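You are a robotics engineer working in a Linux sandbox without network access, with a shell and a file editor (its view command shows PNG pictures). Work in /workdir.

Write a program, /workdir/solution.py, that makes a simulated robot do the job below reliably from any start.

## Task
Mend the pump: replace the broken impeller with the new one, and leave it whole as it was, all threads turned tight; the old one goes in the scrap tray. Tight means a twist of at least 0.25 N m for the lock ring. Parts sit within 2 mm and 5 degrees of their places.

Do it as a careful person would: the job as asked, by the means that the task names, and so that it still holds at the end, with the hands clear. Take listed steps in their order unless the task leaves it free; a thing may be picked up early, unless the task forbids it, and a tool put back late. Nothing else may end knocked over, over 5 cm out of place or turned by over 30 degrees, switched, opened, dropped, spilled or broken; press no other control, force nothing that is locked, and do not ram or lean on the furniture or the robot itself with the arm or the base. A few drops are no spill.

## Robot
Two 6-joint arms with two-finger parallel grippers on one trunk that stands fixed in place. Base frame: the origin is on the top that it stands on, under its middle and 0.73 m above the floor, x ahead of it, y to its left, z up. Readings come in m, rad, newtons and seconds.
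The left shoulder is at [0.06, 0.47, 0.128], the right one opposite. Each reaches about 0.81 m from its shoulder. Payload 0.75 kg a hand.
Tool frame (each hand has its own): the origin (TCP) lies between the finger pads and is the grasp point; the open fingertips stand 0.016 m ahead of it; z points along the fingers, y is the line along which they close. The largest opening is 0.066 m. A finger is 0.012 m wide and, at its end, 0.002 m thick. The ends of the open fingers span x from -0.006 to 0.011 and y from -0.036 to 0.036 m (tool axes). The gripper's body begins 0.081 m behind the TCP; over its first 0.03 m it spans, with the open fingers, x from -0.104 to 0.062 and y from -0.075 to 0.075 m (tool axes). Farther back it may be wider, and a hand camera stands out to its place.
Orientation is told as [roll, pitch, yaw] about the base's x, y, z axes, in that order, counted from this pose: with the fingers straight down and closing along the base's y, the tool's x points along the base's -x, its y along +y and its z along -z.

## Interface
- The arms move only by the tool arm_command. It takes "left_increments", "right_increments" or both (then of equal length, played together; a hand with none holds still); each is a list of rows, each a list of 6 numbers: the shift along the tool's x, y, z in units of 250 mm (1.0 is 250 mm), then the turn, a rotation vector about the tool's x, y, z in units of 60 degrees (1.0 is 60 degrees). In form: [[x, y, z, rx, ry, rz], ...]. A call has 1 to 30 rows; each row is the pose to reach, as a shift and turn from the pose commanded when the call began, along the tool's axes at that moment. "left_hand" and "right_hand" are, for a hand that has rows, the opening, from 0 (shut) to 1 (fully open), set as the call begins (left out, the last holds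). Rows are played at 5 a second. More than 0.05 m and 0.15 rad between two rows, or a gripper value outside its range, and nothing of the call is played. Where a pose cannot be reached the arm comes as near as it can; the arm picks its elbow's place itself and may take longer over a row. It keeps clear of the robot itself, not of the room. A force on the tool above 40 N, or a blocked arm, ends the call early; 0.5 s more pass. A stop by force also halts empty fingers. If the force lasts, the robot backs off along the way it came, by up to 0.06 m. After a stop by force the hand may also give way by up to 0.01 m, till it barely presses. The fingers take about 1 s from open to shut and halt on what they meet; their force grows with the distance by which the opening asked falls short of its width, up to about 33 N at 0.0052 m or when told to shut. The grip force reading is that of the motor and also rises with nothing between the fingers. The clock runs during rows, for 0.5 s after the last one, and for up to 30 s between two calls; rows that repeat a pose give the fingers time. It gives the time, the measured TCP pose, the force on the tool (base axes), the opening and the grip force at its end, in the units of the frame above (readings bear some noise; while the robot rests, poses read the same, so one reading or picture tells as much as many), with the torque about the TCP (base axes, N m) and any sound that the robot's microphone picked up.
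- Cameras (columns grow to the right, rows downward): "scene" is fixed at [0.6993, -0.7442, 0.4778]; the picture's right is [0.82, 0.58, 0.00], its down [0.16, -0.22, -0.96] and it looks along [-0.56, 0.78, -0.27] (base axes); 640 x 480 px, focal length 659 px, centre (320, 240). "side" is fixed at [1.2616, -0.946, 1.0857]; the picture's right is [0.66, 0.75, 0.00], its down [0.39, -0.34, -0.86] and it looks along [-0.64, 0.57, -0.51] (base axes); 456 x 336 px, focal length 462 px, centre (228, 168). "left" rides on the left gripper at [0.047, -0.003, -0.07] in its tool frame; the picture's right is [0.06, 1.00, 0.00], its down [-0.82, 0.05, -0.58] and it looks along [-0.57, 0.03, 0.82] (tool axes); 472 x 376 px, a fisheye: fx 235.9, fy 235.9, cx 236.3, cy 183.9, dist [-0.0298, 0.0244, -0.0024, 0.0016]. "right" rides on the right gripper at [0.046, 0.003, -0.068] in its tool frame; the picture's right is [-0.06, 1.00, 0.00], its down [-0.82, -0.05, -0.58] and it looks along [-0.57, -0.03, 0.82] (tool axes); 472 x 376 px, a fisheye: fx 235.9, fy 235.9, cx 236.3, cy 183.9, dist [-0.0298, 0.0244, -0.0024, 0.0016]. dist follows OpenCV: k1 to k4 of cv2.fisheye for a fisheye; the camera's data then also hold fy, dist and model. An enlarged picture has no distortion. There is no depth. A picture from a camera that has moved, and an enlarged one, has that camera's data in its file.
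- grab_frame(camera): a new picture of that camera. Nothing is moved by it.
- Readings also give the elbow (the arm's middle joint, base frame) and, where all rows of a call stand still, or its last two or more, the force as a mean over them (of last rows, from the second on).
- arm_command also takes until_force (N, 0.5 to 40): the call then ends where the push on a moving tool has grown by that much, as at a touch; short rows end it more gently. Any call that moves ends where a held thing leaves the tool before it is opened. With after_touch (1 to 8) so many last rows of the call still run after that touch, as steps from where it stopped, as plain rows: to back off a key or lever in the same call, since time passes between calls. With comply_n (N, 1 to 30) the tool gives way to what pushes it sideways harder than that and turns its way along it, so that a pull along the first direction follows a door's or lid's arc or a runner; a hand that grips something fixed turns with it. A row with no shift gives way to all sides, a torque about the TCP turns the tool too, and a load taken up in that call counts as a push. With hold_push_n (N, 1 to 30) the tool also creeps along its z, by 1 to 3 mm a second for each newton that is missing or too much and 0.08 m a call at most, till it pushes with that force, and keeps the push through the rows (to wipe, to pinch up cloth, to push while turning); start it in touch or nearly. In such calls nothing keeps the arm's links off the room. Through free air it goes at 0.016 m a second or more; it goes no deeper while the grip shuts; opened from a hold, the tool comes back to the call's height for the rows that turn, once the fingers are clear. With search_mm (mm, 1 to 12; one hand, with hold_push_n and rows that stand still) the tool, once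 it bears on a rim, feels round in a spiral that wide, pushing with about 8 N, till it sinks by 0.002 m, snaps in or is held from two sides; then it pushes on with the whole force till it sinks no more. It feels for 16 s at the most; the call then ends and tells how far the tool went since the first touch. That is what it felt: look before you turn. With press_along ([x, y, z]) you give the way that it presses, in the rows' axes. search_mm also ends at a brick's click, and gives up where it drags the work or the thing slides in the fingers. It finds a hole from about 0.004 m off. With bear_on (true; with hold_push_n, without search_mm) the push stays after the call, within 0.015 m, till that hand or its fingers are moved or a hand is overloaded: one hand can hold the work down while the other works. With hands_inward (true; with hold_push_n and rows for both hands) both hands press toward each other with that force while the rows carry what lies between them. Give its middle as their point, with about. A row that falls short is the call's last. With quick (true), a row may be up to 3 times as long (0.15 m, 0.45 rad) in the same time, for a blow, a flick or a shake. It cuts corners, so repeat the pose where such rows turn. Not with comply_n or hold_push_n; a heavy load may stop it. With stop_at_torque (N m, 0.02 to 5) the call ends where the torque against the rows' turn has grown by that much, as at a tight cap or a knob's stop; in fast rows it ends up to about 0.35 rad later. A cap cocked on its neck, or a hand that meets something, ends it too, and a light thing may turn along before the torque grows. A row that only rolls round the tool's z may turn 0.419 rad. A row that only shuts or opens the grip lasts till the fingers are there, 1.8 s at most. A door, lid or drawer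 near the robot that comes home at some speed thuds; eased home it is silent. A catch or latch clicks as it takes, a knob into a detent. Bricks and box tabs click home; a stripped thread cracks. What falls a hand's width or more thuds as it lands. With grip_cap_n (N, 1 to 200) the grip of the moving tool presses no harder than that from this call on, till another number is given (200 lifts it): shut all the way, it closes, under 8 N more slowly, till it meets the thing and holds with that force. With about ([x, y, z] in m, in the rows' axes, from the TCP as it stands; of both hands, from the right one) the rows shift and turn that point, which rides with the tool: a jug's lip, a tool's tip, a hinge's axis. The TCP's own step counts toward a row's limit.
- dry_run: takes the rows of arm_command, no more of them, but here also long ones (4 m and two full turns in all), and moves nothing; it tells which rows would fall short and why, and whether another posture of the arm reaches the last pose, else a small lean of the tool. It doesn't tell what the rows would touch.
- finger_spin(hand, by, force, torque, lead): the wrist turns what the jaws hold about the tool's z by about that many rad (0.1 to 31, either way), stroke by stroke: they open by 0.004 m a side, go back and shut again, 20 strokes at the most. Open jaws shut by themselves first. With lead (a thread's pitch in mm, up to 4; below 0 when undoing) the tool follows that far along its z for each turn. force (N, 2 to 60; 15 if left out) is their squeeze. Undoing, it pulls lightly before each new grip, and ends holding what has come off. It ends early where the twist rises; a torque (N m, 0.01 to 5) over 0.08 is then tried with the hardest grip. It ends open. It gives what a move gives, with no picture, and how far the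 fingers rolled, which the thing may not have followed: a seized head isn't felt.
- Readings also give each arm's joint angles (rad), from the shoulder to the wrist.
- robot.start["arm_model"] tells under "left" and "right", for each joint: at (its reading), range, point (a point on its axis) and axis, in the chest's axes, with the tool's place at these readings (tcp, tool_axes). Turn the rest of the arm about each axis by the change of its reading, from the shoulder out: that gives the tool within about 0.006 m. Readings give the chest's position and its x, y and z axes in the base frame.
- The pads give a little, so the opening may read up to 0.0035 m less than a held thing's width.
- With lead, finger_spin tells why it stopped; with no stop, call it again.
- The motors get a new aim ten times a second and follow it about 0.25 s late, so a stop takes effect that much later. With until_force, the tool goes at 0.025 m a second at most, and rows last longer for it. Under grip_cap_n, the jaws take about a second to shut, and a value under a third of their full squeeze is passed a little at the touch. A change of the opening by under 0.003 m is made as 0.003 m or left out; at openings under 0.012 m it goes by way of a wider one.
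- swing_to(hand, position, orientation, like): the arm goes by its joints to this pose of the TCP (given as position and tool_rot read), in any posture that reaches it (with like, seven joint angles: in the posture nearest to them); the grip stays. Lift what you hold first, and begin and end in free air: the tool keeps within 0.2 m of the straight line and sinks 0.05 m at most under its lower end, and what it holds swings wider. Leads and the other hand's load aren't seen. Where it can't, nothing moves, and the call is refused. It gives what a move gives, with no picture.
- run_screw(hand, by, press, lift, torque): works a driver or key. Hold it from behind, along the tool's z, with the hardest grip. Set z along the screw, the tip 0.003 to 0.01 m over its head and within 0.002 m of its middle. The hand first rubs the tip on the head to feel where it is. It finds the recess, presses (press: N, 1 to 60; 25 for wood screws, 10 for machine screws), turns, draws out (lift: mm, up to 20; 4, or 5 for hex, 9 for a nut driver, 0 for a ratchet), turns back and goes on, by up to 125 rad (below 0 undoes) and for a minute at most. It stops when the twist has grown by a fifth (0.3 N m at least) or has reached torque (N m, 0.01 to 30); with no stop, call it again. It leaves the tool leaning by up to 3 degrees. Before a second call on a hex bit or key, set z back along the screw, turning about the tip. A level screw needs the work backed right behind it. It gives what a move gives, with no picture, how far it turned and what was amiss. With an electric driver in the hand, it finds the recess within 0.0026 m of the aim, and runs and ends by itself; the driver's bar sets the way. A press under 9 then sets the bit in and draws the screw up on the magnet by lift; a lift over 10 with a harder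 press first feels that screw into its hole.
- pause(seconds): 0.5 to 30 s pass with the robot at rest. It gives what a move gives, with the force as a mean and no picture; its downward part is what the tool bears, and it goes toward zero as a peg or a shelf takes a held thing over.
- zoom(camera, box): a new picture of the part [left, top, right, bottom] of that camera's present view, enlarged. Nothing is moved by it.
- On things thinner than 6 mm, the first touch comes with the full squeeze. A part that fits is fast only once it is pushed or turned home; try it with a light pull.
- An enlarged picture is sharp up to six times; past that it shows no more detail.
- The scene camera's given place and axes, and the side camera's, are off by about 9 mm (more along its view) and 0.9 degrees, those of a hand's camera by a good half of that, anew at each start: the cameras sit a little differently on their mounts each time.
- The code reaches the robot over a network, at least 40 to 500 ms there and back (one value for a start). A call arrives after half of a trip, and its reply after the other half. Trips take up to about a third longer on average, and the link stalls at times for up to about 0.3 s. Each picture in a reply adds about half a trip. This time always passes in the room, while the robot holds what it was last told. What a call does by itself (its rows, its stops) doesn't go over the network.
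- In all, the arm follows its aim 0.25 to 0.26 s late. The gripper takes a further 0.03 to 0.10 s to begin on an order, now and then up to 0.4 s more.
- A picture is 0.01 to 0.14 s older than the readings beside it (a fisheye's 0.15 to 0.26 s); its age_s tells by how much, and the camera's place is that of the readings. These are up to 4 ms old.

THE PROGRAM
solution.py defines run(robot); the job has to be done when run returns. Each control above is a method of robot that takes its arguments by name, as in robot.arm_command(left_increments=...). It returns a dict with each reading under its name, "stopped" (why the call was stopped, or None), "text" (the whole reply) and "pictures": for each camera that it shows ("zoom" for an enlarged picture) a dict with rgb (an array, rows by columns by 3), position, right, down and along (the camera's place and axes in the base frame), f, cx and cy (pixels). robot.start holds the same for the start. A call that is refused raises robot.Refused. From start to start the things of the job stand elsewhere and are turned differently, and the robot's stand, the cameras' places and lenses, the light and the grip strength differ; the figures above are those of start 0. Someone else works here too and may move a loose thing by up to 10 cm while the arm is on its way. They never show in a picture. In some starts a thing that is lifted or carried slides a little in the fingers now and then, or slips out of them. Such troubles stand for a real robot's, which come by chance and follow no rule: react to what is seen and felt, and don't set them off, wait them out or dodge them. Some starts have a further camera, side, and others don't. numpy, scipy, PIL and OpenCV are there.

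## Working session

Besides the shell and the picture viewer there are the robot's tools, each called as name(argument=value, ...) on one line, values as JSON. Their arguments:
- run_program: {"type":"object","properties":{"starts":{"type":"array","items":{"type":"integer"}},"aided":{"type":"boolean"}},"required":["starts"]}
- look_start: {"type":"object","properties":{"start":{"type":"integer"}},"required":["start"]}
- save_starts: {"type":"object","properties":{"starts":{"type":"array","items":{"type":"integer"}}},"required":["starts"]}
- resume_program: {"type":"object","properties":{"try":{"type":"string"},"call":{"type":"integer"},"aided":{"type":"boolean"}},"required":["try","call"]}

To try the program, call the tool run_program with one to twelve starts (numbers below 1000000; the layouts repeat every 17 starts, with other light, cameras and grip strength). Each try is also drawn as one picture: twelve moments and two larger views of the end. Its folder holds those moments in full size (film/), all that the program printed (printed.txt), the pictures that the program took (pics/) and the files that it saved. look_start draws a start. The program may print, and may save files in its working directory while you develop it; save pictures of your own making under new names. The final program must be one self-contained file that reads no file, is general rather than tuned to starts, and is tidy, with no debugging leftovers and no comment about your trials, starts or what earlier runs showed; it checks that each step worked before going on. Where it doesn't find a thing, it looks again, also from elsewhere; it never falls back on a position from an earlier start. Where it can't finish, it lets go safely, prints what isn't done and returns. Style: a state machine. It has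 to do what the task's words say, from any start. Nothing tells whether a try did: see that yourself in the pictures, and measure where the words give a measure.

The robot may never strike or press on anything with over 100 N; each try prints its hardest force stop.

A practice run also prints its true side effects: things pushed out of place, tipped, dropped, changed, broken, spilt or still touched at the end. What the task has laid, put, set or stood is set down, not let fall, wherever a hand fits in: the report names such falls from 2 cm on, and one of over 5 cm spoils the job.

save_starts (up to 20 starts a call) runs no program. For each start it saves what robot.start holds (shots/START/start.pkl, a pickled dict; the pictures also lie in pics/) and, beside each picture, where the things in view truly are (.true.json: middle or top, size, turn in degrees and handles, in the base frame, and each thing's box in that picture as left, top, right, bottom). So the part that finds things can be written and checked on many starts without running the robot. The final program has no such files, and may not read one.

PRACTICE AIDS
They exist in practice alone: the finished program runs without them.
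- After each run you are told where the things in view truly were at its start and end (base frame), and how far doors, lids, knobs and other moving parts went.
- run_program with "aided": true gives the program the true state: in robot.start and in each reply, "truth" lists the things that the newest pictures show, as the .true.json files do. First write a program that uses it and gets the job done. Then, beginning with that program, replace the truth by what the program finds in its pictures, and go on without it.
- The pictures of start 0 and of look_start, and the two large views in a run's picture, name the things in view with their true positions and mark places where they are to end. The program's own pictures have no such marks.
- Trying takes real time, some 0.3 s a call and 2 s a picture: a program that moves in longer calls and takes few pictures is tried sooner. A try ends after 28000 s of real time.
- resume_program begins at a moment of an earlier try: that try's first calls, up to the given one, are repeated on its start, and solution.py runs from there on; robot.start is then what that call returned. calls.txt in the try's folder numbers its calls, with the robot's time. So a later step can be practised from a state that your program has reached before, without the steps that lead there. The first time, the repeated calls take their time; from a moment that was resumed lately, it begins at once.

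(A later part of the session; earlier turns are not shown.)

resume_program(try="056_start411", call=325, aided=true)

```text
start 411: the program ran to its end; ended at 890 s after 167 calls; force stops 0; side effects: none; picture: runs/057_start411/film.png
truly, at the start (base frame, m): new impeller middle [0.111, -0.175, 0.041], turned -3.0 degrees; pump cover middle [0.135, 0.0, 0.105], turned 90.0 degrees; slip ring middle [0.135, 0.0, 0.09], turned 90.0 degrees; lock ring middle [0.135, 0.0, 0.082], turned 90.0 degrees; inlet strainer middle [0.135, 0.0, 0.133], turned 90.0 degrees; scrap tray top [0.032, 0.176, 0.004], turned 86.0 degrees; pump body middle [0.135, 0.0, 0.038], turned 90.0 degrees; pump parts board middle [0.082, -0.232, 0.019], turned 92.0 degrees; scrap tray middle [0.032, 0.176, 0.018], turned 86.0 degrees
truly, at the end (base frame, m): new impeller middle [0.134, 0.0, 0.056], turned -2.0 degrees; pump cover middle [0.134, -0.001, 0.105], turned 86.0 degrees; slip ring middle [0.134, -0.001, 0.09], turned 85.0 degrees; lock ring middle [0.134, 0.0, 0.082], turned 65.0 degrees; inlet strainer middle [0.134, -0.001, 0.134], turned 83.0 degrees; broken impeller middle [0.032, 0.184, 0.036], turned 90.0 degrees; scrap tray top [0.032, 0.176, 0.004], turned 86.0 degrees; pump parts board middle [0.082, -0.232, 0.019], turned 92.0 degrees; scrap tray middle [0.032, 0.176, 0.018], turned 86.0 degrees
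[328 583s] tighten: the lock ring does not lie level on the pump
[492 890s] The pump is mended.
[492 890s] end cpu 36
```

```bash
cd /workdir; ls; ls runs | tail -20; wc -l src/*.py solution.py; cat build.sh; cat sum.sh; cat show.sh
```

```text
a1.py
a2.py
a3.py
a4.py
a5.py
a6.py
arm.py
build.sh
dev.py
e1.py
e10.py
e11.py
e12.py
e13.py
e14.py
e15.py
e16.py
e17.py
e18.py
e19.py
e2.py
e20.py
e3.py
e4.py
e5.py
e6.py
e7.py
e8.py
e9.py
ed.py
ex.py
geo.py
kin.py
lib.py
lib0.py
load.py
mk.sh
mont.py
pics
runs
shots
show.sh
solution.py
src
start0
sum.sh
t1.py
t2.py
t3.py
t4.py
t5.py
t6.py
vis.py
052_start325
053_start326
053_start333
053_start335
053_start341
054_start335
055_start335
056_start400
056_start401
056_start402
056_start403
056_start404
056_start405
056_start406
056_start407
056_start408
056_start409
056_start410
056_start411
057_start411
   387 src/1_vision.py
   109 src/2_models.py
   271 src/3_arm.py
   489 src/4_bench.py
   396 src/5_job.py
   166 src/harness.py
  1819 solution.py
  3637 total
#!/bin/bash
# build.sh final | build.sh dev [stop-state] [resume.pkl] ; SPY=False to skip scene zooms
cd /workdir; cat src/[1-5]_*.py > lib.py; cp lib.py solution.py
if [ "$1" = dev ]; then
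  echo "STOP='$2'; RESUME='$3'; SPY=${SPY:-True}; SLIPS=dict(${SLIPS}); MOVES=dict(${MOVES})" >> solution.py; cat src/harness.py >> solution.py
fi
python3 -c "import ast;ast.parse(open('solution.py').read())" && wc -l lib.py
#!/bin/bash
# sum.sh prefix : troubles and stops of a batch
for d in runs/$1_start*; do echo "## $d $(grep '  tight' $d/log.txt | tail -1 | cut -c1-30)"; grep ">>>\|STOP\|INJECT\|TRUTH trouble\|TEXT" $d/log.txt | grep -v "torque grew\|end cpu" | sed 's/| pump leaf.*//; s/np.float64//g; s/  */ /g' | cut -c1-${2:-260} | head -${3:-14}; done
#!/bin/bash
# show.sh rundir fromcall tocall : compact log
awk -v a=$2 -v b=$3 '{ if (match($0,/^\[[0-9]+/)) n=substr($0,2,RLENGTH-1)+0; if (n>=a && n<=b) print }' runs/$1/log.txt | grep -v '^  File\|^    \|^Traceback\|^<run_path' | sed 's/| pump leaf[^|]*//; s/| brush[^|]*//; s/np.float64//g; s/  */ /g' | cut -c1-${4:-200}
```

```bash
cd /workdir; cat src/5_job.py
```

```text
# ---------------------------------------------------------------- the state machine

STROKE = 3.6            # how far the wrist rolls with one grip on the ring
TIGHT = 0.5             # N m on the ring at the end
LEVEL = 0.08            # the largest tilt of a part that sits as it should
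ATTEMPTS = 7            # for each state
UNDONE = {
    'prepare': 'the pump is untouched', 'survey': 'the pump is untouched',
    'open_top': 'the pump is not open and still has the old impeller',
    'remove_plate': 'the pump is partly open and still has the old impeller',
    'scrap_old': 'the pump is open and the old impeller is not in the scrap tray',
    'fit_new': 'the pump is open and has no impeller', 'fit_plate': 'the wear plate, cover and lock ring are not back',
    'fit_top': 'the cover and lock ring are not back', 'tighten': 'the lock ring is not tight',
    'check': 'the finished pump is not checked', 'reopen': 'the cover and lock ring do not sit in their places'}


def is_home(offset, part, leeway):
    """Tells whether a part that lies so, as seen from its seat, sits in it."""
    miss = apply(offset, (0, 0, part.tips)) - [0, 0, part.tips]
    return max(np.hypot(*miss[:2]), abs(miss[2])) < leeway and tilt(offset) < LEVEL


class Job(Bench):
    """Each state is a method that does one step, checks it and names the next state."""

    def __init__(self, robot):
        super().__init__(robot)
        self.errors = (Trouble, robot.Refused)
        self.worker = None      # the arm that opens and closes the pump, by preference on the tray's roomier side
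        self.new_seen = False

    def run(self):
        state, attempts = 'prepare', dict.fromkeys(UNDONE, 0)
        while state != 'done':
            if attempts[state] == ATTEMPTS:
                print(f'Not done: {UNDONE[state]}.')
                return
            attempts[state] += 1
            try:
                if self.worker and self.pump.T is None:
                    self.find_pump()
                state = getattr(self, state)()
            except self.errors as trouble:
                print(f'{state}: {trouble}')
                self.let_go()
        print('The pump is mended.')

    def let_go(self):
        """Sets down what is held and brings the hands up into free air."""
        for arm in self.arms:
            for step in (self.unload, self.touch_down, self.withdraw):
                try:
                    step(arm)
                except self.errors as trouble:
                    print(f'letting go: {trouble}')

    def unload(self, arm):
        if arm.load and arm.load not in self.inside:
            self.map_bench(arm)
            self.set_aside(arm)

    def touch_down(self, arm):
        if arm.load and arm.load not in self.inside:
            foot = arm.T @ arm.hold
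            self.lower(arm, shift(z=-foot[2, 3]) @ foot, foot[2, 3])
            arm.load.T = None

    def withdraw(self, arm):
        if arm.T[2, 3] < 185 or arm.load:
            arm.set_fingers(min(FULL, max(arm.width + 14, 30)))
            rises = (shift(z=z) @ arm.T for z in np.linspace(np.clip(190 - arm.T[2, 3], 0, 90), 0, 7))
            arm.go(next((T for T in rises if arm.solve(T) is not None), arm.T), 8, touching=True)

    # -- the pump

    def find_pump(self):
        self.pump.patch = (GREEN, (22,), 145) if self.cover in self.inside else (STEEL, PUMP_FOOT, 6)
        self.pump.stances = [spin(a) for a in np.arange(24) * np.pi / 12]
        return self.find(self.pump, (170, 40))

    def see_inside(self, arm, view, part):
        """Measures a part in its seat, or else where it may be caught. Gives its pose from the seat and the share."""
        def attempt(solids, others, guess, spread, doubt):
            T, share = measure(view, solids, guess, others, spread, guess @ shift(z=part.tips * 0.7), tries=5)
            return inv(seat) @ T, share - doubt if share > LIKELY and has_colour(view, part.mark, T, lit) else 0.0

        rest = [solid for other in self.inside if other is not part for solid in moved(other.seated, other.in_pump())]
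        seat, lit = self.pump.T @ shift(z=part.seat), moved(BODY + rest, self.pump.T) + self.scenery(arm, self.pump)
        bright, shaded = part.seated if part is self.cover else part.solids, lit + moved(SHADOW, self.pump.T)
        snug, loose = (1.5, 1.5, 2.5, 0.04, 0.04, 0.01), (5, 5, 6, 0.2, 0.2, 0.01)
        fits = [attempt(part.seated, lit, seat, snug, 0.0), attempt(bright, shaded, seat, snug, 0.08)]
        if best_fit(fits)[1] < PROVEN + 0.1:
            guesses = likeliest(view, bright, [seat @ perch for perch in part.perches], shaded, 6)
            fits += [attempt(bright, shaded, T, loose, 0.16) for T in guesses]
        return best_fit(fits)

    def inspect(self, part):
        """Looks into the pump. Gives a part's pose as seen from its seat, or None if it is not there."""
        arm, top = self.use(self.worker), self.pump.top
        back, above = (65, 35) if part in (self.cover, self.ring) else (0, 46)
        facing, shown = arm.azimuth(self.pump.T[:2, 3]), False
        for turn in (0, 0.8 * np.sign(arm.shoulder[1])):
            self.travel(arm, shift(*self.pump.T[:2, 3], top + above) @ spin(facing + turn) @ shift(-back) @ DOWN)
            view = arm.look(apply(self.pump.T, (0, 0, 65)))
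            if self.see_pump(arm, view, 5) or self.see_pump(arm, view, 8, BODY):
                shown, (offset, share) = True, self.see_inside(arm, view, part)
                if share > LIKELY:
                    return offset
        if not shown:
            self.pump.T = None
            raise Trouble('the pump is not where it was')
        return None

    def is_in_pump(self, part):
        """Looks whether a part is in the pump and whether it is home there, and notes both."""
        self.assemble(self.without(part) + self.with_ring(part))
        seen = None
        try:
            seen = self.inspect(part)
        finally:
            part.askew = None if seen is None or is_home(seen, part, 3.0) else seen
            self.assemble(self.without(part) if seen is None else self.inside)
        return part in self.inside

    def locate(self, part, near):
        """Makes sure that it is known where a part is: it may have fallen into the pump."""
        if part not in self.inside and part.T is None and not self.is_in_pump(part):
            self.find(part, near)

    def take_out(self, part):
        """Lifts a part out of the pump and sets it aside."""
        _, arm, grip, _ = self.plan(part, upright(self.pump.T) @ shift(z=part.seat), self.pump, [self.worker])
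        if arm is None:
            raise Trouble(f'the {part.name} is out of reach')
        self.pick(self.use(arm), part, grip)
        self.set_aside(arm)

    def fit_in(self, part):
        """Brings a part into the pump, unless it is home there, and sees that it has got there."""
        if part not in self.inside or part.askew is not None and part is not self.cover:
            self.carry(part, self.pump, part.seat)
        if not self.is_in_pump(part) or part.askew is not None and part is not self.cover:
            raise Trouble(f'the {part.name} does not sit in its place')

    # -- the lock ring

    def over_ring(self, yaw, height):
        return self.pose_of(self.ring) @ shift(z=height) @ self.ring.grip(yaw - heading(self.pump.T))

    def stroke_ends(self, arm):
        """The yaws between which the hand turns the ring, with its nose away from the trunk."""
        middle = arm.azimuth(self.pump.T[:2, 3]) + 0.95 * np.sign(arm.shoulder[1])
        return middle - STROKE / 2, middle + STROKE / 2

    def ring_is_level(self):
        """Looks at the ring and notes how it sits. Tells whether it lies level, so that the fingers fit round it."""
        seen = self.inspect(self.ring)
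        if seen is None or tilt(seen) > LEVEL:
            self.ring.askew = seen
        elif is_home(seen, self.ring, 2.0):
            self.ring.askew = None
        else:
            middle = apply(seen, (0, 0, 15))
            height = self.ring.seat + middle[2] - 15
            self.ring.seat = np.clip(height, RING_TIGHT, RING_LOOSE)
            self.ring.askew = shift(*middle[:2], height - self.ring.seat)
        self.assemble(self.inside)
        return seen is not None and tilt(seen) <= LEVEL

    def reach_ring(self, arm, yaw):
        self.travel(arm, self.over_ring(yaw, 105))
        arm.set_fingers(FULL)
        self.watch(arm, self.pump, 5)

    def take_ring(self, arm, yaw):
        arm.go(self.over_ring(yaw, 30), 12)
        self.watch(arm, self.pump, 4)
        arm.settle(self.over_ring(yaw, 24), (0, 0, 12), within=1.0)
        arm.go(self.over_ring(yaw, 0), 7)
        if np.linalg.norm(arm.miss(self.over_ring(yaw, 0))[:2]) > 1.3:
            arm.settle(self.over_ring(yaw, 0), (0, 0, 12), step=3)
        self.close_on(arm, self.ring)

    def bear_down(self, arm, depth):
        """Presses the pump on the bench, so that it does not turn with the ring."""
        arm.go(shift(z=-depth) @ arm.T, 3, touching=True)

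    def leave_ring(self, arm, height):
        arm.go(arm.T, touching=True)
        self.pump.T = shift(*(arm.T[:2, 3] - apply(self.pump.T, (0, 0, 85))[:2])) @ self.pump.T
        self.ring.askew = None
        arm.set_fingers(FULL)
        arm.go(shift(z=height) @ arm.T, 12)

    def break_loose(self, arm):
        """Begins to undo the ring, pressing harder if the pump turns along. Gives the angle turned."""
        for depth in (6, 10, 14):
            yaw = heading(self.pump.T)
            self.bear_down(arm, depth)
            arm.roll(-0.4, 0.05)
            self.watch(arm, self.pump, 10)
            if wrap(heading(self.pump.T) - yaw) < 0.2:
                return 0.4
            arm.go(arm.T, touching=True)
            arm.roll(0.4, 0.05)
            self.watch(arm, self.pump, 10)
        raise Trouble('the lock ring does not come loose')

    def ring_comes_off(self, arm):
        """Lifts the ring a little and looks whether the pump has stayed behind; lowers it again if not."""
        start, whole = arm.T, self.inside
        arm.go(shift(z=13) @ start, 3, touching=True)
        rise = arm.T[2, 3] - start[2, 3]
        self.assemble(self.without(self.cover))
        view, below = arm.look(apply(self.pump.T, (0, 0, 30))), shift(*arm.T[:2, 3]) @ spin(heading(self.pump.T))
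        T, share = best_fit(measure(view, self.pump.solids, shift(z=z) @ below, self.scenery(arm, self.pump),
                                    (2, 2, 2, 0.015, 0.015, 0.06), below @ shift(z=75)) for z in (0, rise))
        if rise > 7 and share > LIKELY and T[2, 3] < 0.4 * rise:
            self.pump.T = T
            return True
        self.assemble(whole)
        arm.go(start, 3, touching=True)
        return False

    def undo(self, arm):
        """Undoes the ring by a stroke. Gives the angle turned and whether the thread is at its end."""
        start = arm.q[5]
        begun = self.break_loose(arm) if self.ring.seat < RING_TIGHT + 1.5 else 0.0
        stopped = arm.roll(begun - STROKE, 0.25, stop_at_torque=0.35)
        angle = abs(arm.q[5] - start)
        height = self.ring.seat + THREAD_PITCH * angle / (2 * np.pi)
        self.ring.seat = min(height, RING_LOOSE)
        self.assemble(self.inside)
        return angle, height > RING_LOOSE + (-1.5 if stopped else 0.7)

    def unscrew(self, arm):
        """Undoes the lock ring, lifts it off with the cover and strainer hanging in it, and sets it aside."""
        first, free = self.stroke_ends(arm)[0], self.ring.seat >= RING_LOOSE
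        self.reach_ring(arm, first)
        for _ in range(10):
            self.take_ring(arm, first)
            angle, free = (0.0, True) if free else self.undo(arm)
            if free and self.ring_comes_off(arm):
                self.ring.seat = RING_LOOSE
                arm.roll(angle - 0.35 * STROKE, 0.25)
                arm.go(shift(z=42) @ arm.T, 5, touching=True)
                self.see_load(arm, arm.look(apply(arm.T, PINCH)))
                return self.set_aside(arm)
            free = False
            self.leave_ring(arm, 30)
            arm.roll(angle, 0.4)
        raise Trouble('the lock ring does not come off')

    def lift_top(self):
        """Takes the ring and the cover off: by the ring, or by the strainer if the loose ring lies cocked."""
        self.locate(self.cover, self.pump.T[:2, 3])
        if self.cover not in self.inside:
            return
        if self.ring_is_level():
            self.unscrew(self.worker)
        elif self.is_in_pump(self.cover) and self.ring.seat >= RING_LOOSE - 1:
            self.take_out(self.cover)
        else:
            raise Trouble('the lock ring does not show on its thread')

    def run_down(self, arm, idle):
        """Turns the ring on by a stroke, or till it resists. `idle` gathers the torques of its easy run."""
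        for angle in (0.12, (STROKE - 0.12) / 2, (STROKE - 0.12) / 2):
            stopped = arm.roll(angle, 0.085 if self.ring.seat > RING_TIGHT + 3 else 0.06, stop_at_torque=0.15)
            if stopped or idle and arm.torque > np.median(idle) + 0.15:
                return True
            idle.append(arm.torque)
        return False

    def pull_tight(self, arm, idle):
        """Turns on in small steps, pressing the pump down, till the torque is there. Gives the torque."""
        self.bear_down(arm, 7)
        best = 0.0
        for _ in range(12):
            arm.roll(np.clip((TIGHT - arm.torque + idle) / 4, 0.02, 0.05), 0.025)
            best = max(best, arm.torque - idle)
            if best > TIGHT:
                break
        return best

    # -- the states

    def prepare(self):
        for arm in self.arms:
            self.park(arm)
        for arm in self.arms:
            arm.set_fingers(FULL)
            for turn in (0.5, -1.0, 0.5, None):
                if arm.align_camera():
                    break
                if turn is None:
                    raise Trouble(f'the {arm.side} camera does not show the fingertips')
                arm.roll(turn, 0.2)
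                arm.go(arm.T)
        return 'survey'

    def survey(self):
        self.find_pump()
        self.find(self.tray, (150, 250))
        self.worker = self.nearest_arm(0.72 * self.pump.T[:3, 3] + 0.28 * self.tray.T[:3, 3])
        self.calibrate(self.worker)
        self.map_bench(self.use(self.worker))
        return 'open_top'

    def open_top(self):
        self.lift_top()
        return 'remove_plate'

    def remove_plate(self):
        self.locate(self.plate, self.pump.T[:2, 3])
        if self.plate in self.inside:
            self.take_out(self.plate)
        return 'scrap_old'

    def scrap_old(self):
        if self.tray.T is None:
            self.find(self.tray, (150, 250))
        self.locate(self.old, self.pump.T[:2, 3])
        if self.old in self.inside or not self.in_tray(self.old):
            self.watch(self.carry(self.old, self.tray, 4), self.old, 3)
        if not self.in_tray(self.old):
            raise Trouble('the old impeller is not in the tray')
        return 'fit_new'

    def in_tray(self, part):
        return (np.abs(apply(inv(self.tray.T) @ part.T, (0, 0, 30))) < (70, 55, 45)).all()

    def fit_new(self):
        if not self.new_seen:
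            self.find(self.new, (150, -180))
            self.new_seen = True
        self.locate(self.new, (150, -180))
        self.fit_in(self.new)
        return 'fit_plate'

    def fit_plate(self):
        self.locate(self.plate, self.pump.T[:2, 3])
        self.fit_in(self.plate)
        return 'fit_top'

    def fit_top(self):
        self.ring.seat = RING_LOOSE
        self.locate(self.cover, self.pump.T[:2, 3])
        self.fit_in(self.cover)
        return 'tighten' if self.cover.askew is None else 'reopen'

    def reopen(self):
        self.lift_top()
        return 'fit_plate'

    def tighten(self):
        if not self.ring_is_level():
            print('tighten: the lock ring does not lie level on the pump')
            return 'reopen'
        arm, idle = self.worker, []
        first = self.stroke_ends(arm)[1]
        self.reach_ring(arm, first)
        for _ in range(8):
            self.take_ring(arm, first)
            self.bear_down(arm, 3)
            if self.run_down(arm, idle):
                torque = self.pull_tight(arm, np.clip(np.median(idle or [0.0]), 0.0, 0.12))
                self.ring.seat = RING_TIGHT
                self.assemble(self.inside)
                self.leave_ring(arm, 95)
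                if torque < 0.7 * TIGHT:
                    raise Trouble(f'the lock ring took only {torque:.2f} N m')
                return 'check'
            self.ring.seat = max(RING_TIGHT, self.ring.seat - THREAD_PITCH * STROKE / (2 * np.pi))
            self.assemble(self.inside)
            self.leave_ring(arm, 30)
            arm.roll(-STROKE, 0.4)
        print('tighten: the lock ring does not grow tight')
        return 'reopen'

    def check(self):
        for part in (self.ring, self.cover):
            seen = self.inspect(part)
            if seen is None:
                raise Trouble(f'the {part.name} does not show')
            if not is_home(seen, part, 2.2):
                print(f'check: the {part.name} does not sit in its place')
                return 'reopen'
        self.park(self.worker)
        return 'done'


def run(robot):
    Job(robot).run()
```

```bash
cd /workdir; cat src/4_bench.py
```

```text
# ---------------------------------------------------------------- seeing, moving and carrying

TRUNK = [(0, 0, 50, 52), (0, 0, 90, 42)] + [(-0.22 * (z - 75), 0, z, 24) for z in range(120, 480, 30)]
LOOKOUTS = [(170, 70), (170, 200), (150, 330), (290, 160), (30, 260)]      # on an arm's own side
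VIEWPOINTS = [(45, 0, 75, 0, 0), (0, 0, 50, 0, 0), (0, 0, 50, 1.5, 0),     # from the pump: back, aside, up, turn, lean
              (30, 0, 50, -0.6, 0), (20, 0, 55, 0, 0.3), (40, 80, 50, 0, 0), (115, 30, 5, 0, 0)]
LIKELY, PROVEN = 0.42, 0.5                                                 # shares of an outline that show a thing
SEATED = 2.6                                                               # a part that rests lower is in its seat
ON_THREAD = 9.0                                                            # a lower cover has its ring on the thread


def upright(T):
    """The pose of something that stands on the bench, with its axis kept where it is at the working height."""
    return shift(*apply(T, (0, 0, 75))[:2]) @ spin(heading(T))


def on_axis(T, height):
    """A frame with the base's axes at this height on the axis of a pose."""
    return shift(*apply(T, (0, 0, height)))


def levelled(T):
    """The same place and axis, spun so that y is level and x points downhill."""
    axis = T[:3, 2]
    return shift(*T[:3, 3]) @ spin(np.arctan2(axis[1], axis[0])) @ pitch(tilt(T))


class Bench:
    """What is known of the things on the bench, and the skills that look at them and carry them."""

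    def __init__(self, robot):
        self.arms = [Arm(robot, 'left'), Arm(robot, 'right')]
        self.pump = Thing('pump', None, None)
        self.tray = Thing('scrap tray', tray_model(), [(x, y, 35, 50) for x in (-40, 40) for y in (-25, 25)],
                          (STEEL, TRAY_FOOT, 30))
        self.old, self.new = impeller('old impeller', BROWN), impeller('new impeller', BLUE)
        self.plate = Part('wear plate', PLATE, [(0, 0, 20, 25)], (RED, (24,), 14),
                          [np.eye(4)] + tipped(shift(z=5), 0.3, 0, 8),
                          tips=15.3, width=30, opening=44, seat=70, entry=92)
        self.cover = Part('cover', COVER + RING, [(0, 0, 30, 30), (0, 0, 68, 22)], (GREEN, (22,), 62),
                          tips=47, width=42.8, opening=FULL, seat=84, entry=106,
                          seated=COVER, carried=COVER + raised(RING, -17), hang=17)
        self.ring = Part('lock ring', RING, [(0, 0, 30, 30)], tips=10, width=58.5, opening=FULL, seat=RING_TIGHT,
                         entry=106, carried=RING + raised(COVER, -12.7), hang=13, centre=0.0,
                         perches=[shift(z=z) for z in (-7, 4, 12, 24)] + tipped(shift(3.5, 0, 14), 0.27, 15, 8))
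        self.things = [self.pump, self.tray, self.old, self.new, self.plate, self.cover, self.ring]
        self.inside = []
        self.assemble([self.old, self.plate, self.cover, self.ring])
        self.bare = np.zeros(GRID.shape[:2], bool)      # where the bench was seen to be empty

    def assemble(self, parts):
        """Notes which parts are in the pump."""
        for part in self.inside:
            if part not in parts:
                part.T = part.askew = None
        self.inside = parts
        self.pump.solids = BODY + [solid for part in parts for solid in moved(part.seated, part.in_pump())]
        self.pump.hull = [(-18, -48, 48, 30), (18, -48, 48, 30), (0, 42, 66, 18), (0, 0, 75, 27)]
        self.pump.hull += [(*apply(part.in_pump(), top), r) for part in parts for *top, r in part.hull]

    def with_ring(self, part):
        """The lock ring is captive on the cover."""
        return [part, self.ring] if part is self.cover else [part]

    def without(self, part):
        return [other for other in self.inside if other not in self.with_ring(part)]

    def standing(self, *but):
        """The things whose place on the bench is known."""
        absent = [*but, *self.inside, *(arm.load for arm in self.arms)]
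        return [thing for thing in self.things if thing.T is not None and thing not in absent]

    def scenery(self, arm, *but):
        """All the solids that the arm's camera may see."""
        standing = [solid for thing in self.standing(*but) for solid in moved(thing.solids, thing.T)]
        return arm.solids(arm.load not in but) + standing

    # -- moving

    def clearance(self, T, balls, *but):
        """The room between the hand at this pose and everything else."""
        posts = np.array(TRUNK + [(*apply(thing.T, top), r) for thing in self.standing(*but) for *top, r in thing.hull]
                         + [(*arm.shoulder, 450, 70) for arm in self.arms])
        centres = apply(T, balls[:, :3])
        beside = np.linalg.norm(centres[:, None, :2] - posts[:, :2], axis=2) - posts[:, 3]
        gaps = np.hypot(np.maximum(beside, 0), np.maximum(centres[:, None, 2] - posts[:, 2], 0)).min(1)
        return (np.minimum(gaps, centres[:, 2] + 8) - balls[:, 3]).min()

    def ease(self, arm, T, width, *but, rise=70):
        """How good a pose is for work; minus infinity if the arm cannot be there and above it."""
        balls = arm.spheres(width)
        room = min(self.clearance(shift(z=z) @ T, balls, *but) for z in (0, rise))
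        q = arm.solve(T) if room > 3 else None
        if q is None or arm.solve(shift(z=rise) @ T) is None:
            return -np.inf
        reach = np.linalg.norm(T[:2, 3] - arm.shoulder)
        return min(room, 25) - 4 * abs(q[5]) - 6 * abs(q[3]) - 0.04 * max(0.0, reach - 400)

    def ways(self, arm, goal):
        """Ways to a pose that go up, across and down, the low ones first. They leave out their upright ends."""
        def climb(T, height):
            """Straight up as far as the arm reaches, and then in toward its shoulder."""
            rises = [shift(z=z) @ T for z in np.linspace(max(0.0, height - T[2, 3]), 0, 9)]
            top = next((U for U in rises if arm.solve(U) is not None), T)
            if top is rises[0] or height <= T[2, 3]:
                return [top]
            drawn = (shift(*d * unit(arm.shoulder - T[:2, 3])) @ rises[0] for d in (20, 45, 70, 100))
            return next(([top, U] for U in drawn if arm.solve(U) is not None), None)

        lowest = 235 if self.pump.T is None else min(arm.T[2, 3], goal[2, 3])
        for height in np.arange(lowest, 330, 12):
            up, down = climb(arm.T, height), climb(goal, height)
            if up is None or down is None or arm.solve(goal) is None:
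                return
            yield up + down[::-1]
            middle = arm.line(up[-1], down[-1], [0.5])[0]
            for post in ((0, 0), arm.shoulder):
                detour = shift(*70 * unit(middle[:2, 3] - post)) @ middle
                if arm.solve(detour) is not None:
                    yield up + [detour] + down[::-1]

    def travel(self, arm, goal):
        """Goes to a pose by the lowest way that has room to spare, else by the roomiest."""
        balls, best = arm.spheres(arm.width, arm.load), (-np.inf, None)
        for way in self.ways(arm, goal):
            room = min(self.clearance(T, balls)
                       for leg in zip(way, way[1:]) for T in arm.line(*leg, np.linspace(0, 1, 20)))
            if room > best[0] + 0.5:
                best = room, way
            if room > (12 if arm.calibrated else 25):
                break
        room, way = best
        if way is None or room < min(0.0, self.clearance(way[0], balls) - 1) or room < -6:
            raise Trouble(f'the {arm.side} arm finds no free way')
        poses = [arm.T, *way, goal]
        for before, T in zip(poses, poses[1:]):
            if not np.allclose(before, T, atol=0.01):
                arm.go(T, 15 if arm.load else 28)

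    def park(self, arm):
        place = arm.shoulder * [1, 0.85] + [200, 0]
        if np.linalg.norm(arm.T[:2, 3] - place) > 30:
            self.travel(arm, shift(*place, 255) @ spin(arm.azimuth(place)) @ DOWN)

    def use(self, arm):
        """Gets the other arm out of this one's way."""
        for other in self.arms:
            if other is not arm:
                self.park(other)
        return arm

    def hover(self, arm, point, height):
        """Brings the hand over a point, or as near as the arm reaches with room to spare. Tells whether it could."""
        facing, balls = arm.azimuth(point), arm.spheres(arm.width, arm.load)
        for back in (20, 55, 90, 125, -15, -50):
            for turn in (0, 0.6, -0.6, 1.2, -1.2):
                T = shift(*point[:2], height) @ spin(facing) @ shift(-back) @ spin(turn) @ DOWN
                if self.clearance(T, balls) > 27 and arm.solve(T) is not None:
                    self.travel(arm, T)
                    return True
        return False

    # -- seeing

    def nearest_arm(self, point):
        return min(self.arms, key=lambda arm: np.linalg.norm(point[:2] - arm.shoulder))

    def see_pump(self, arm, view, spread=3.0, solids=None):
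        """Measures the pump in a view, by all its solids or by some. Tells whether it showed."""
        prior, solids, others = upright(self.pump.T), solids or self.pump.solids, self.scenery(arm, self.pump)
        if arm.calibrated:
            T, share = measure(view, solids, prior, others, (spread, spread, 1.5, 0.01, 0.01, spread / 60),
                               on_axis(prior, 75), 0.62)
        else:
            T, share = measure_leaning(view, solids, prior, others, on_axis(prior, self.pump.top - 12))
        if share > LIKELY:
            self.pump.T = T
        return share > LIKELY

    def see(self, arm, view, thing, spread):
        """Measures a thing on the bench in a view. Tells whether it showed."""
        if thing is self.pump:
            return self.see_pump(arm, view, spread)
        lean = 0.15 if spread > 10 else 0.04 if tilt(thing.T) > 0.1 else 0.012
        T, share = measure(view, thing.solids, thing.T, self.scenery(arm, thing),
                           (spread, spread, min(spread, 5), lean, lean, spread / 50), on_axis(thing.T, 25))
        if share > PROVEN:
            thing.T = T
        return share > PROVEN

    def watch(self, arm, thing, spread):
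        """Looks at a thing where it ought to be and follows it; it counts as lost if it is not there."""
        thing = self.pump if thing in self.inside else thing
        point = apply(thing.T, (0, 0, 45 if thing is self.pump else 20))
        if not any(self.see(arm, arm.look(point), thing, s) for s in (spread, 12.0)):
            thing.T = None
            raise Trouble(f'the {thing.name} is not where it was')

    def see_load(self, arm, view):
        """Measures how the part sits in the fingers; it mostly turns about the line between the pads."""
        for spread in ((1.5, 0.5, 2.0, 0.025, 0.08, 0.01), (5, 0.5, 6, 0.03, 0.25, 0.01)):
            T, share = measure(view, arm.load.carried, arm.T @ arm.hold, self.scenery(arm, arm.load), spread,
                               arm.T @ shift(*PINCH))
            if share > PROVEN:
                arm.hold = inv(arm.T) @ T
                return

    def spot(self, arm, thing, least=0.15):
        """The patches of a thing's colour in a new wide picture, the best first, but for those on other things."""
        margin = 50 * (thing is self.tray)
        return [T for T in arm.look_wide().patches(*thing.patch, least)
                if all(np.linalg.norm(T[:2, 3] - apply(other.T, top)[:2]) > 0.8 * r + margin
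                       for other in self.standing(self.tray, thing) for *top, r in other.hull)]

    def identify(self, arm, thing, place):
        """Tells whether a patch of colour at this place is the thing, and notes its pose."""
        big, height = thing in (self.pump, self.tray), thing.patch[2]
        if not self.hover(arm, place, 215 if big else 150):
            return False
        patch = next((T for T in self.spot(arm, thing, 0.33 if thing is self.tray and not arm.load else 0.15)
                      if np.linalg.norm(T[:2, 3] - place) < (120 if thing is self.tray else 60)), None)
        if patch is None:
            return False
        if thing is self.tray:
            thing.T = patch
            return True
        view, others = arm.look(apply(patch, (0, 0, min(height, 60)))), self.scenery(arm, thing)
        stances = [shift(*patch[:2, 3]) @ stance for stance in thing.stances]
        guesses = likeliest(view, thing.solids, stances, others, 35 if big else 22)
        if arm.calibrated:
            spread = (8, 8, 10, 0.02, 0.02, 0.2)
            T, share = best_fit(measure(view, thing.solids, T, others, spread, on_axis(T, height / 2)) for T in guesses)
        else:
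            T, share = best_fit(measure_leaning(view, thing.solids, T, others, on_axis(T, height)) for T in guesses)
        if share > PROVEN + 0.05:
            thing.T = T
        return share > PROVEN + 0.05

    def find(self, thing, near):
        """Looks for a thing from one lookout after another, the ones near a likely place first."""
        thing.T = None
        lookouts = [(arm, np.array([x, y * np.sign(arm.shoulder[1])])) for arm in self.arms for x, y in LOOKOUTS]
        first = self.nearest_arm(np.array(near))
        lookouts.sort(key=lambda item: np.linalg.norm(item[1] - near[:2]) + 120 * (item[0] is not first))
        for arm, lookout in lookouts:
            self.use(arm)
            if self.pump.T is not None:
                self.calibrate(arm)
            self.hover(arm, lookout, 250)
            for place in [T[:2, 3] for T in self.spot(arm, thing)[:3]]:
                if np.hypot(*place) > 55 and 130 < np.linalg.norm(place - arm.shoulder) < 600:
                    if self.identify(arm, thing, place):
                        return arm
        raise Trouble(f'the {thing.name} is nowhere to be seen')

    def check_tray(self, arm):
        if not self.identify(arm, self.tray, self.tray.T[:2, 3]):
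            self.tray.T = None
            raise Trouble('the scrap tray is not where it was')

    def calibrate(self, arm):
        """Looks at the pump from several poses to learn how the arm's true pose differs from its readings."""
        if arm.calibrated:
            return
        self.use(arm)
        known, top = self.pump.T, self.pump.top
        shared = any(other.calibrated for other in self.arms)
        facing, sightings = arm.azimuth(known[:2, 3]), []
        side = np.sign(arm.shoulder[1])
        for back, across, above, turn, lean in VIEWPOINTS:
            T = (shift(*self.pump.T[:2, 3], top + above) @ spin(facing) @ shift(-back, across * side)
                 @ spin(turn * side) @ pitch(-lean) @ DOWN)
            if arm.solve(T) is None or self.clearance(T, arm.spheres(arm.width)) < 26:
                continue
            self.travel(arm, T)
            if self.see_pump(arm, arm.look(apply(self.pump.T, (0, 0, 50)))):
                sightings.append((arm.q.copy(), inv(arm.T) @ self.pump.T))
        if len(sightings) < 3:
            self.pump.T = None
            raise Trouble(f'the {arm.side} arm saw the pump too seldom to calibrate itself')
        before = arm.mount
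        self.pump.T, error = arm.calibrate(sightings)
        if error > 3.5:
            arm.bias, arm.mount, self.pump.T = np.zeros(6), before, known
            raise Trouble(f'the views of the {arm.side} arm do not agree')
        if shared:
            arm.base, self.pump.T = upright(known) @ inv(self.pump.T), upright(known)
        arm.calibrated = True

    def map_bench(self, arm):
        """Finds out where the bench is empty on an arm's side."""
        self.bare[:] = False
        for x, y in ((220, 115), (210, 225), (220, 335)):
            self.hover(arm, np.array([x, y * np.sign(arm.shoulder[1])]), 250)
            self.bare |= arm.look_wide().bare_bench()

    def free_places(self, near):
        """Empty places on the bench that leave a part and the fingers room, the best first."""
        bare = cv2.morphologyEx(self.bare.astype(np.uint8), cv2.MORPH_CLOSE, np.ones((3, 3)))
        room = cv2.distanceTransform(np.pad(bare, 1), cv2.DIST_L2, 5)[1:-1, 1:-1] * CELL
        if self.pump.T is not None:
            from_pump = (GRID - self.pump.T[:2, 3]) @ self.pump.T[:2, :2]
            room = np.minimum(room, np.linalg.norm(np.maximum(np.abs(from_pump) - PUMP_FOOT, 0), axis=2))
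        for thing in self.standing():
            for *top, r in thing.hull:
                room = np.minimum(room, np.linalg.norm(GRID - apply(thing.T, top)[:2], axis=2) - r - 12)
        places, room = GRID[::4, ::4][room[::4, ::4] > 37], room[::4, ::4][room[::4, ::4] > 37]
        cost = np.linalg.norm(places - near, axis=1) - 6 * np.minimum(room, 58)
        return [shift(*place) for place in places[np.argsort(cost)]]

    # -- carrying

    def pose_of(self, part):
        return self.pump.T @ part.in_pump() if part in self.inside else part.T

    def plan(self, part, goal, base=None, arms=None):
        """The best way to bring a part to a pose on `base`: its merit, arm, grip and the part's pose at the end."""
        T, yaws = self.pose_of(part), np.arange(24) * np.pi / 12
        grips = [part.grip(yaw) for yaw in yaws] if tilt(T) < 0.45 else []
        if tilt(T) > 0.25:      # across the slope, with the lean shared between taking and putting
            downhill = inv(T) @ levelled(T)
            grips += [downhill @ part.grip(yaw, -share * tilt(T)) for yaw in (0, np.pi) for share in (0.5, 0.36, 0.64)]
        else:
            yaws = [heading(T) - heading(goal)]
        source, best = self.pump if part in self.inside else part, (-np.inf, None, None, None)
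        for arm in arms or self.arms:
            for grip in grips:
                repeats = sum((1 + np.allclose(used, grip, atol=1.0)) for other, used in part.tried[1:] if other is arm)
                start = self.ease(arm, T @ grip, part.opening, source) + 10 * arm.calibrated - 6 * repeats
                for yaw in yaws if start > -np.inf else ():
                    merit = start + self.ease(arm, goal @ spin(yaw) @ grip, part.opening, part, base)
                    best = max(best, (merit, arm, grip, goal @ spin(yaw)), key=lambda way: way[0])
        return best

    def pick(self, arm, part, grip):
        """Takes a part, looking at it again on the way down, and lifts it clear."""
        def hand(depth):
            return self.pose_of(part) @ grip @ shift(z=depth)

        part.tried.append((arm, grip))
        arm.set_fingers(part.opening)
        free = part.top - part.tips
        self.travel(arm, hand(-free - 40))
        self.watch(arm, part, 6)
        arm.go(hand(-free - 8), 12)
        self.watch(arm, part, 3)
        arm.settle(hand(-free - 4), within=1.5)
        for _ in range(4):
            arm.go(hand(0), 5)
            self.watch(arm, part, 1.5)
            if np.linalg.norm(arm.miss(hand(0))) > 1.0:
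                arm.settle(hand(0), step=3)
            miss = arm.miss(hand(0))
            if np.linalg.norm(miss[:2]) < 1.6 and abs(miss[2]) < (1.1 if part is self.plate else 3):
                break
            arm.go(hand(-4), 3)
        self.close_on(arm, part)
        rise = part.entry - part.seat + 6 if part in self.inside else part.hang + 22
        self.assemble(self.without(part))
        arm.go(shift(z=rise) @ arm.T, 4, touching=True)
        self.see_load(arm, arm.look(apply(arm.T, PINCH)))

    def close_on(self, arm, part):
        arm.set_fingers(0)
        if abs(arm.width - part.width) > 3.5:
            if part is not self.ring:
                self.assemble(self.without(part))
                part.T = None
            raise Trouble(f'the fingers did not get hold of the {part.name}')
        hold = inv(arm.T) @ self.pose_of(part)
        arm.load, arm.hold = part, shift(y=-apply(hold, (0, 0, part.tips + 4))[1]) @ hold

    def lower(self, arm, goal, height):
        """Lowers the part in the fingers toward a pose till it bears on something. Gives its height over it then."""
        z = height
        while height > 0.4 and z > -9:
            z, before = max(z - 4.5, min(z - 2.5, -1)), height
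            arm.go(goal @ shift(z=z) @ inv(arm.hold), 2.3, touching=True)
            height = (inv(goal) @ arm.T @ arm.hold)[2, 3]
            if before - height < 1.0 and height - z > 4 or height < 2 and arm.push > 15:
                break
        return height

    def stir(self, arm, goal, height, radius):
        """Slides the part round a spiral under a light push, so that it drops in if it is caught on a rim."""
        spiral = [(0.55 * k, radius * min(1, k / 10, (27 - k) / 3)) for k in range(28)]
        arm.trace([goal @ shift(r * np.cos(a), r * np.sin(a), height - 2.5) @ inv(arm.hold) for a, r in spiral],
                  touching=True)
        return (inv(goal) @ arm.T @ arm.hold)[2, 3]

    def sink(self, arm, goal, height):
        """Lowers the part in the fingers into its seat, feeling for the way. Gives the height at which it rests."""
        rest = self.lower(arm, goal, height)
        for radius in (2.0, 3.0, 4.0):
            if rest < (0.6 if radius == 2 else SEATED):
                break
            before, rest = rest, self.stir(arm, goal, rest, radius)
            if before - rest > 1.2:
                rest = self.lower(arm, goal, rest)
        return rest

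    def put(self, arm, goal, base=None):
        """Sets the part in the fingers down at a pose on `base` (the pump, the tray or the bare bench)."""
        part, frame = arm.load, np.eye(4) if base is None else base.T
        place = inv(frame) @ goal

        def target():
            return (frame if base is None else base.T) @ place

        def hand(height):
            return target() @ shift(z=height) @ inv(arm.hold)

        def look():
            view = arm.look(apply(arm.T, PINCH + [0, 0, 25]))
            self.see_load(arm, view)
            if base is self.pump and not self.see(arm, view, base, 3):
                self.watch(arm, base, 8)

        if base is self.tray:
            self.check_tray(arm)
        height = part.entry - part.seat if base is self.pump else part.hang + 7
        self.travel(arm, hand(height + (40 if base is self.tray else 14)))
        look()
        for _ in range(3):
            arm.go(hand(height), 6)
            if base is self.pump:
                look()
                arm.settle(hand(height), apply(arm.hold, (0, 0, 0)), step=3)
            rest = (self.sink if base is self.pump else self.lower)(arm, target(), height)
            if rest < (4.5 if base is not self.pump else ON_THREAD if part is self.cover else SEATED):
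                return self.release(arm)
            height = min(height, rest + 6)
        raise Trouble(f'the {part.name} does not go down to its place')

    def release(self, arm):
        """Takes the push off the part, lets go of it and draws the fingers back."""
        part = arm.load
        part.T, part.tried = arm.T @ arm.hold, []
        arm.go(shift(z=0.5) @ arm.T, touching=True)
        arm.set_fingers(part.width + 7 if part is self.plate else part.opening)
        free = (self.cover if part is self.ring else part).top - part.tips
        arm.go(shift(*(free + 15) * part.T[:3, 2]) @ arm.T, 8)
        arm.set_fingers(part.opening)

    def set_aside(self, arm):
        """Stands the part in the fingers on an empty place of the bench, and sees that it stands there."""
        part = arm.load
        turned = spin(heading(arm.T @ arm.hold))
        places = [place @ turned for place in self.free_places(arm.T[:2, 3])]
        for least in (12, 0):
            for place in places:
                if self.ease(arm, place @ inv(arm.hold), part.opening, part, rise=110) > least:
                    self.put(arm, place)
                    part.T = shift(*part.T[:2, 3]) @ turned
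                    if part is self.ring:
                        part, self.cover.T, self.ring.T = self.cover, part.T, None
                    return self.watch(arm, part, 3)
        raise Trouble(f'there is no empty place for the {part.name}')

    def carry(self, part, base, height):
        """Brings a part into the pump or the tray; by way of the bench if no arm reaches both ends."""
        for _ in range(3):
            merit, arm, grip, goal = self.plan(part, base.T @ shift(z=height), base)
            if arm is None:
                self.pass_over(part, base)
            elif not arm.calibrated:
                self.calibrate(arm)
            else:
                self.pick(self.use(arm), part, grip)
                self.put(arm, goal, base)
                return arm
        raise Trouble(f'no arm can bring the {part.name} to the {base.name}')

    def pass_over(self, part, base):
        """Stands a part where the arm that is nearer to `base` reaches it."""
        taker = self.nearest_arm(base.T[:3, 3])
        self.calibrate(self.use(taker))
        self.map_bench(taker)
        for place in self.free_places(base.T[:2, 3]):
            if self.ease(taker, place @ part.grip(taker.azimuth(place[:2, 3])), part.opening, part) > 0:
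                merit, arm, grip, goal = self.plan(part, place)
                if arm is not None:
                    self.calibrate(self.use(arm))
                    self.pick(arm, part, grip)
                    self.put(arm, goal)
                    return self.watch(arm, part, 4)
        raise Trouble(f'the {part.name} is out of reach')
```

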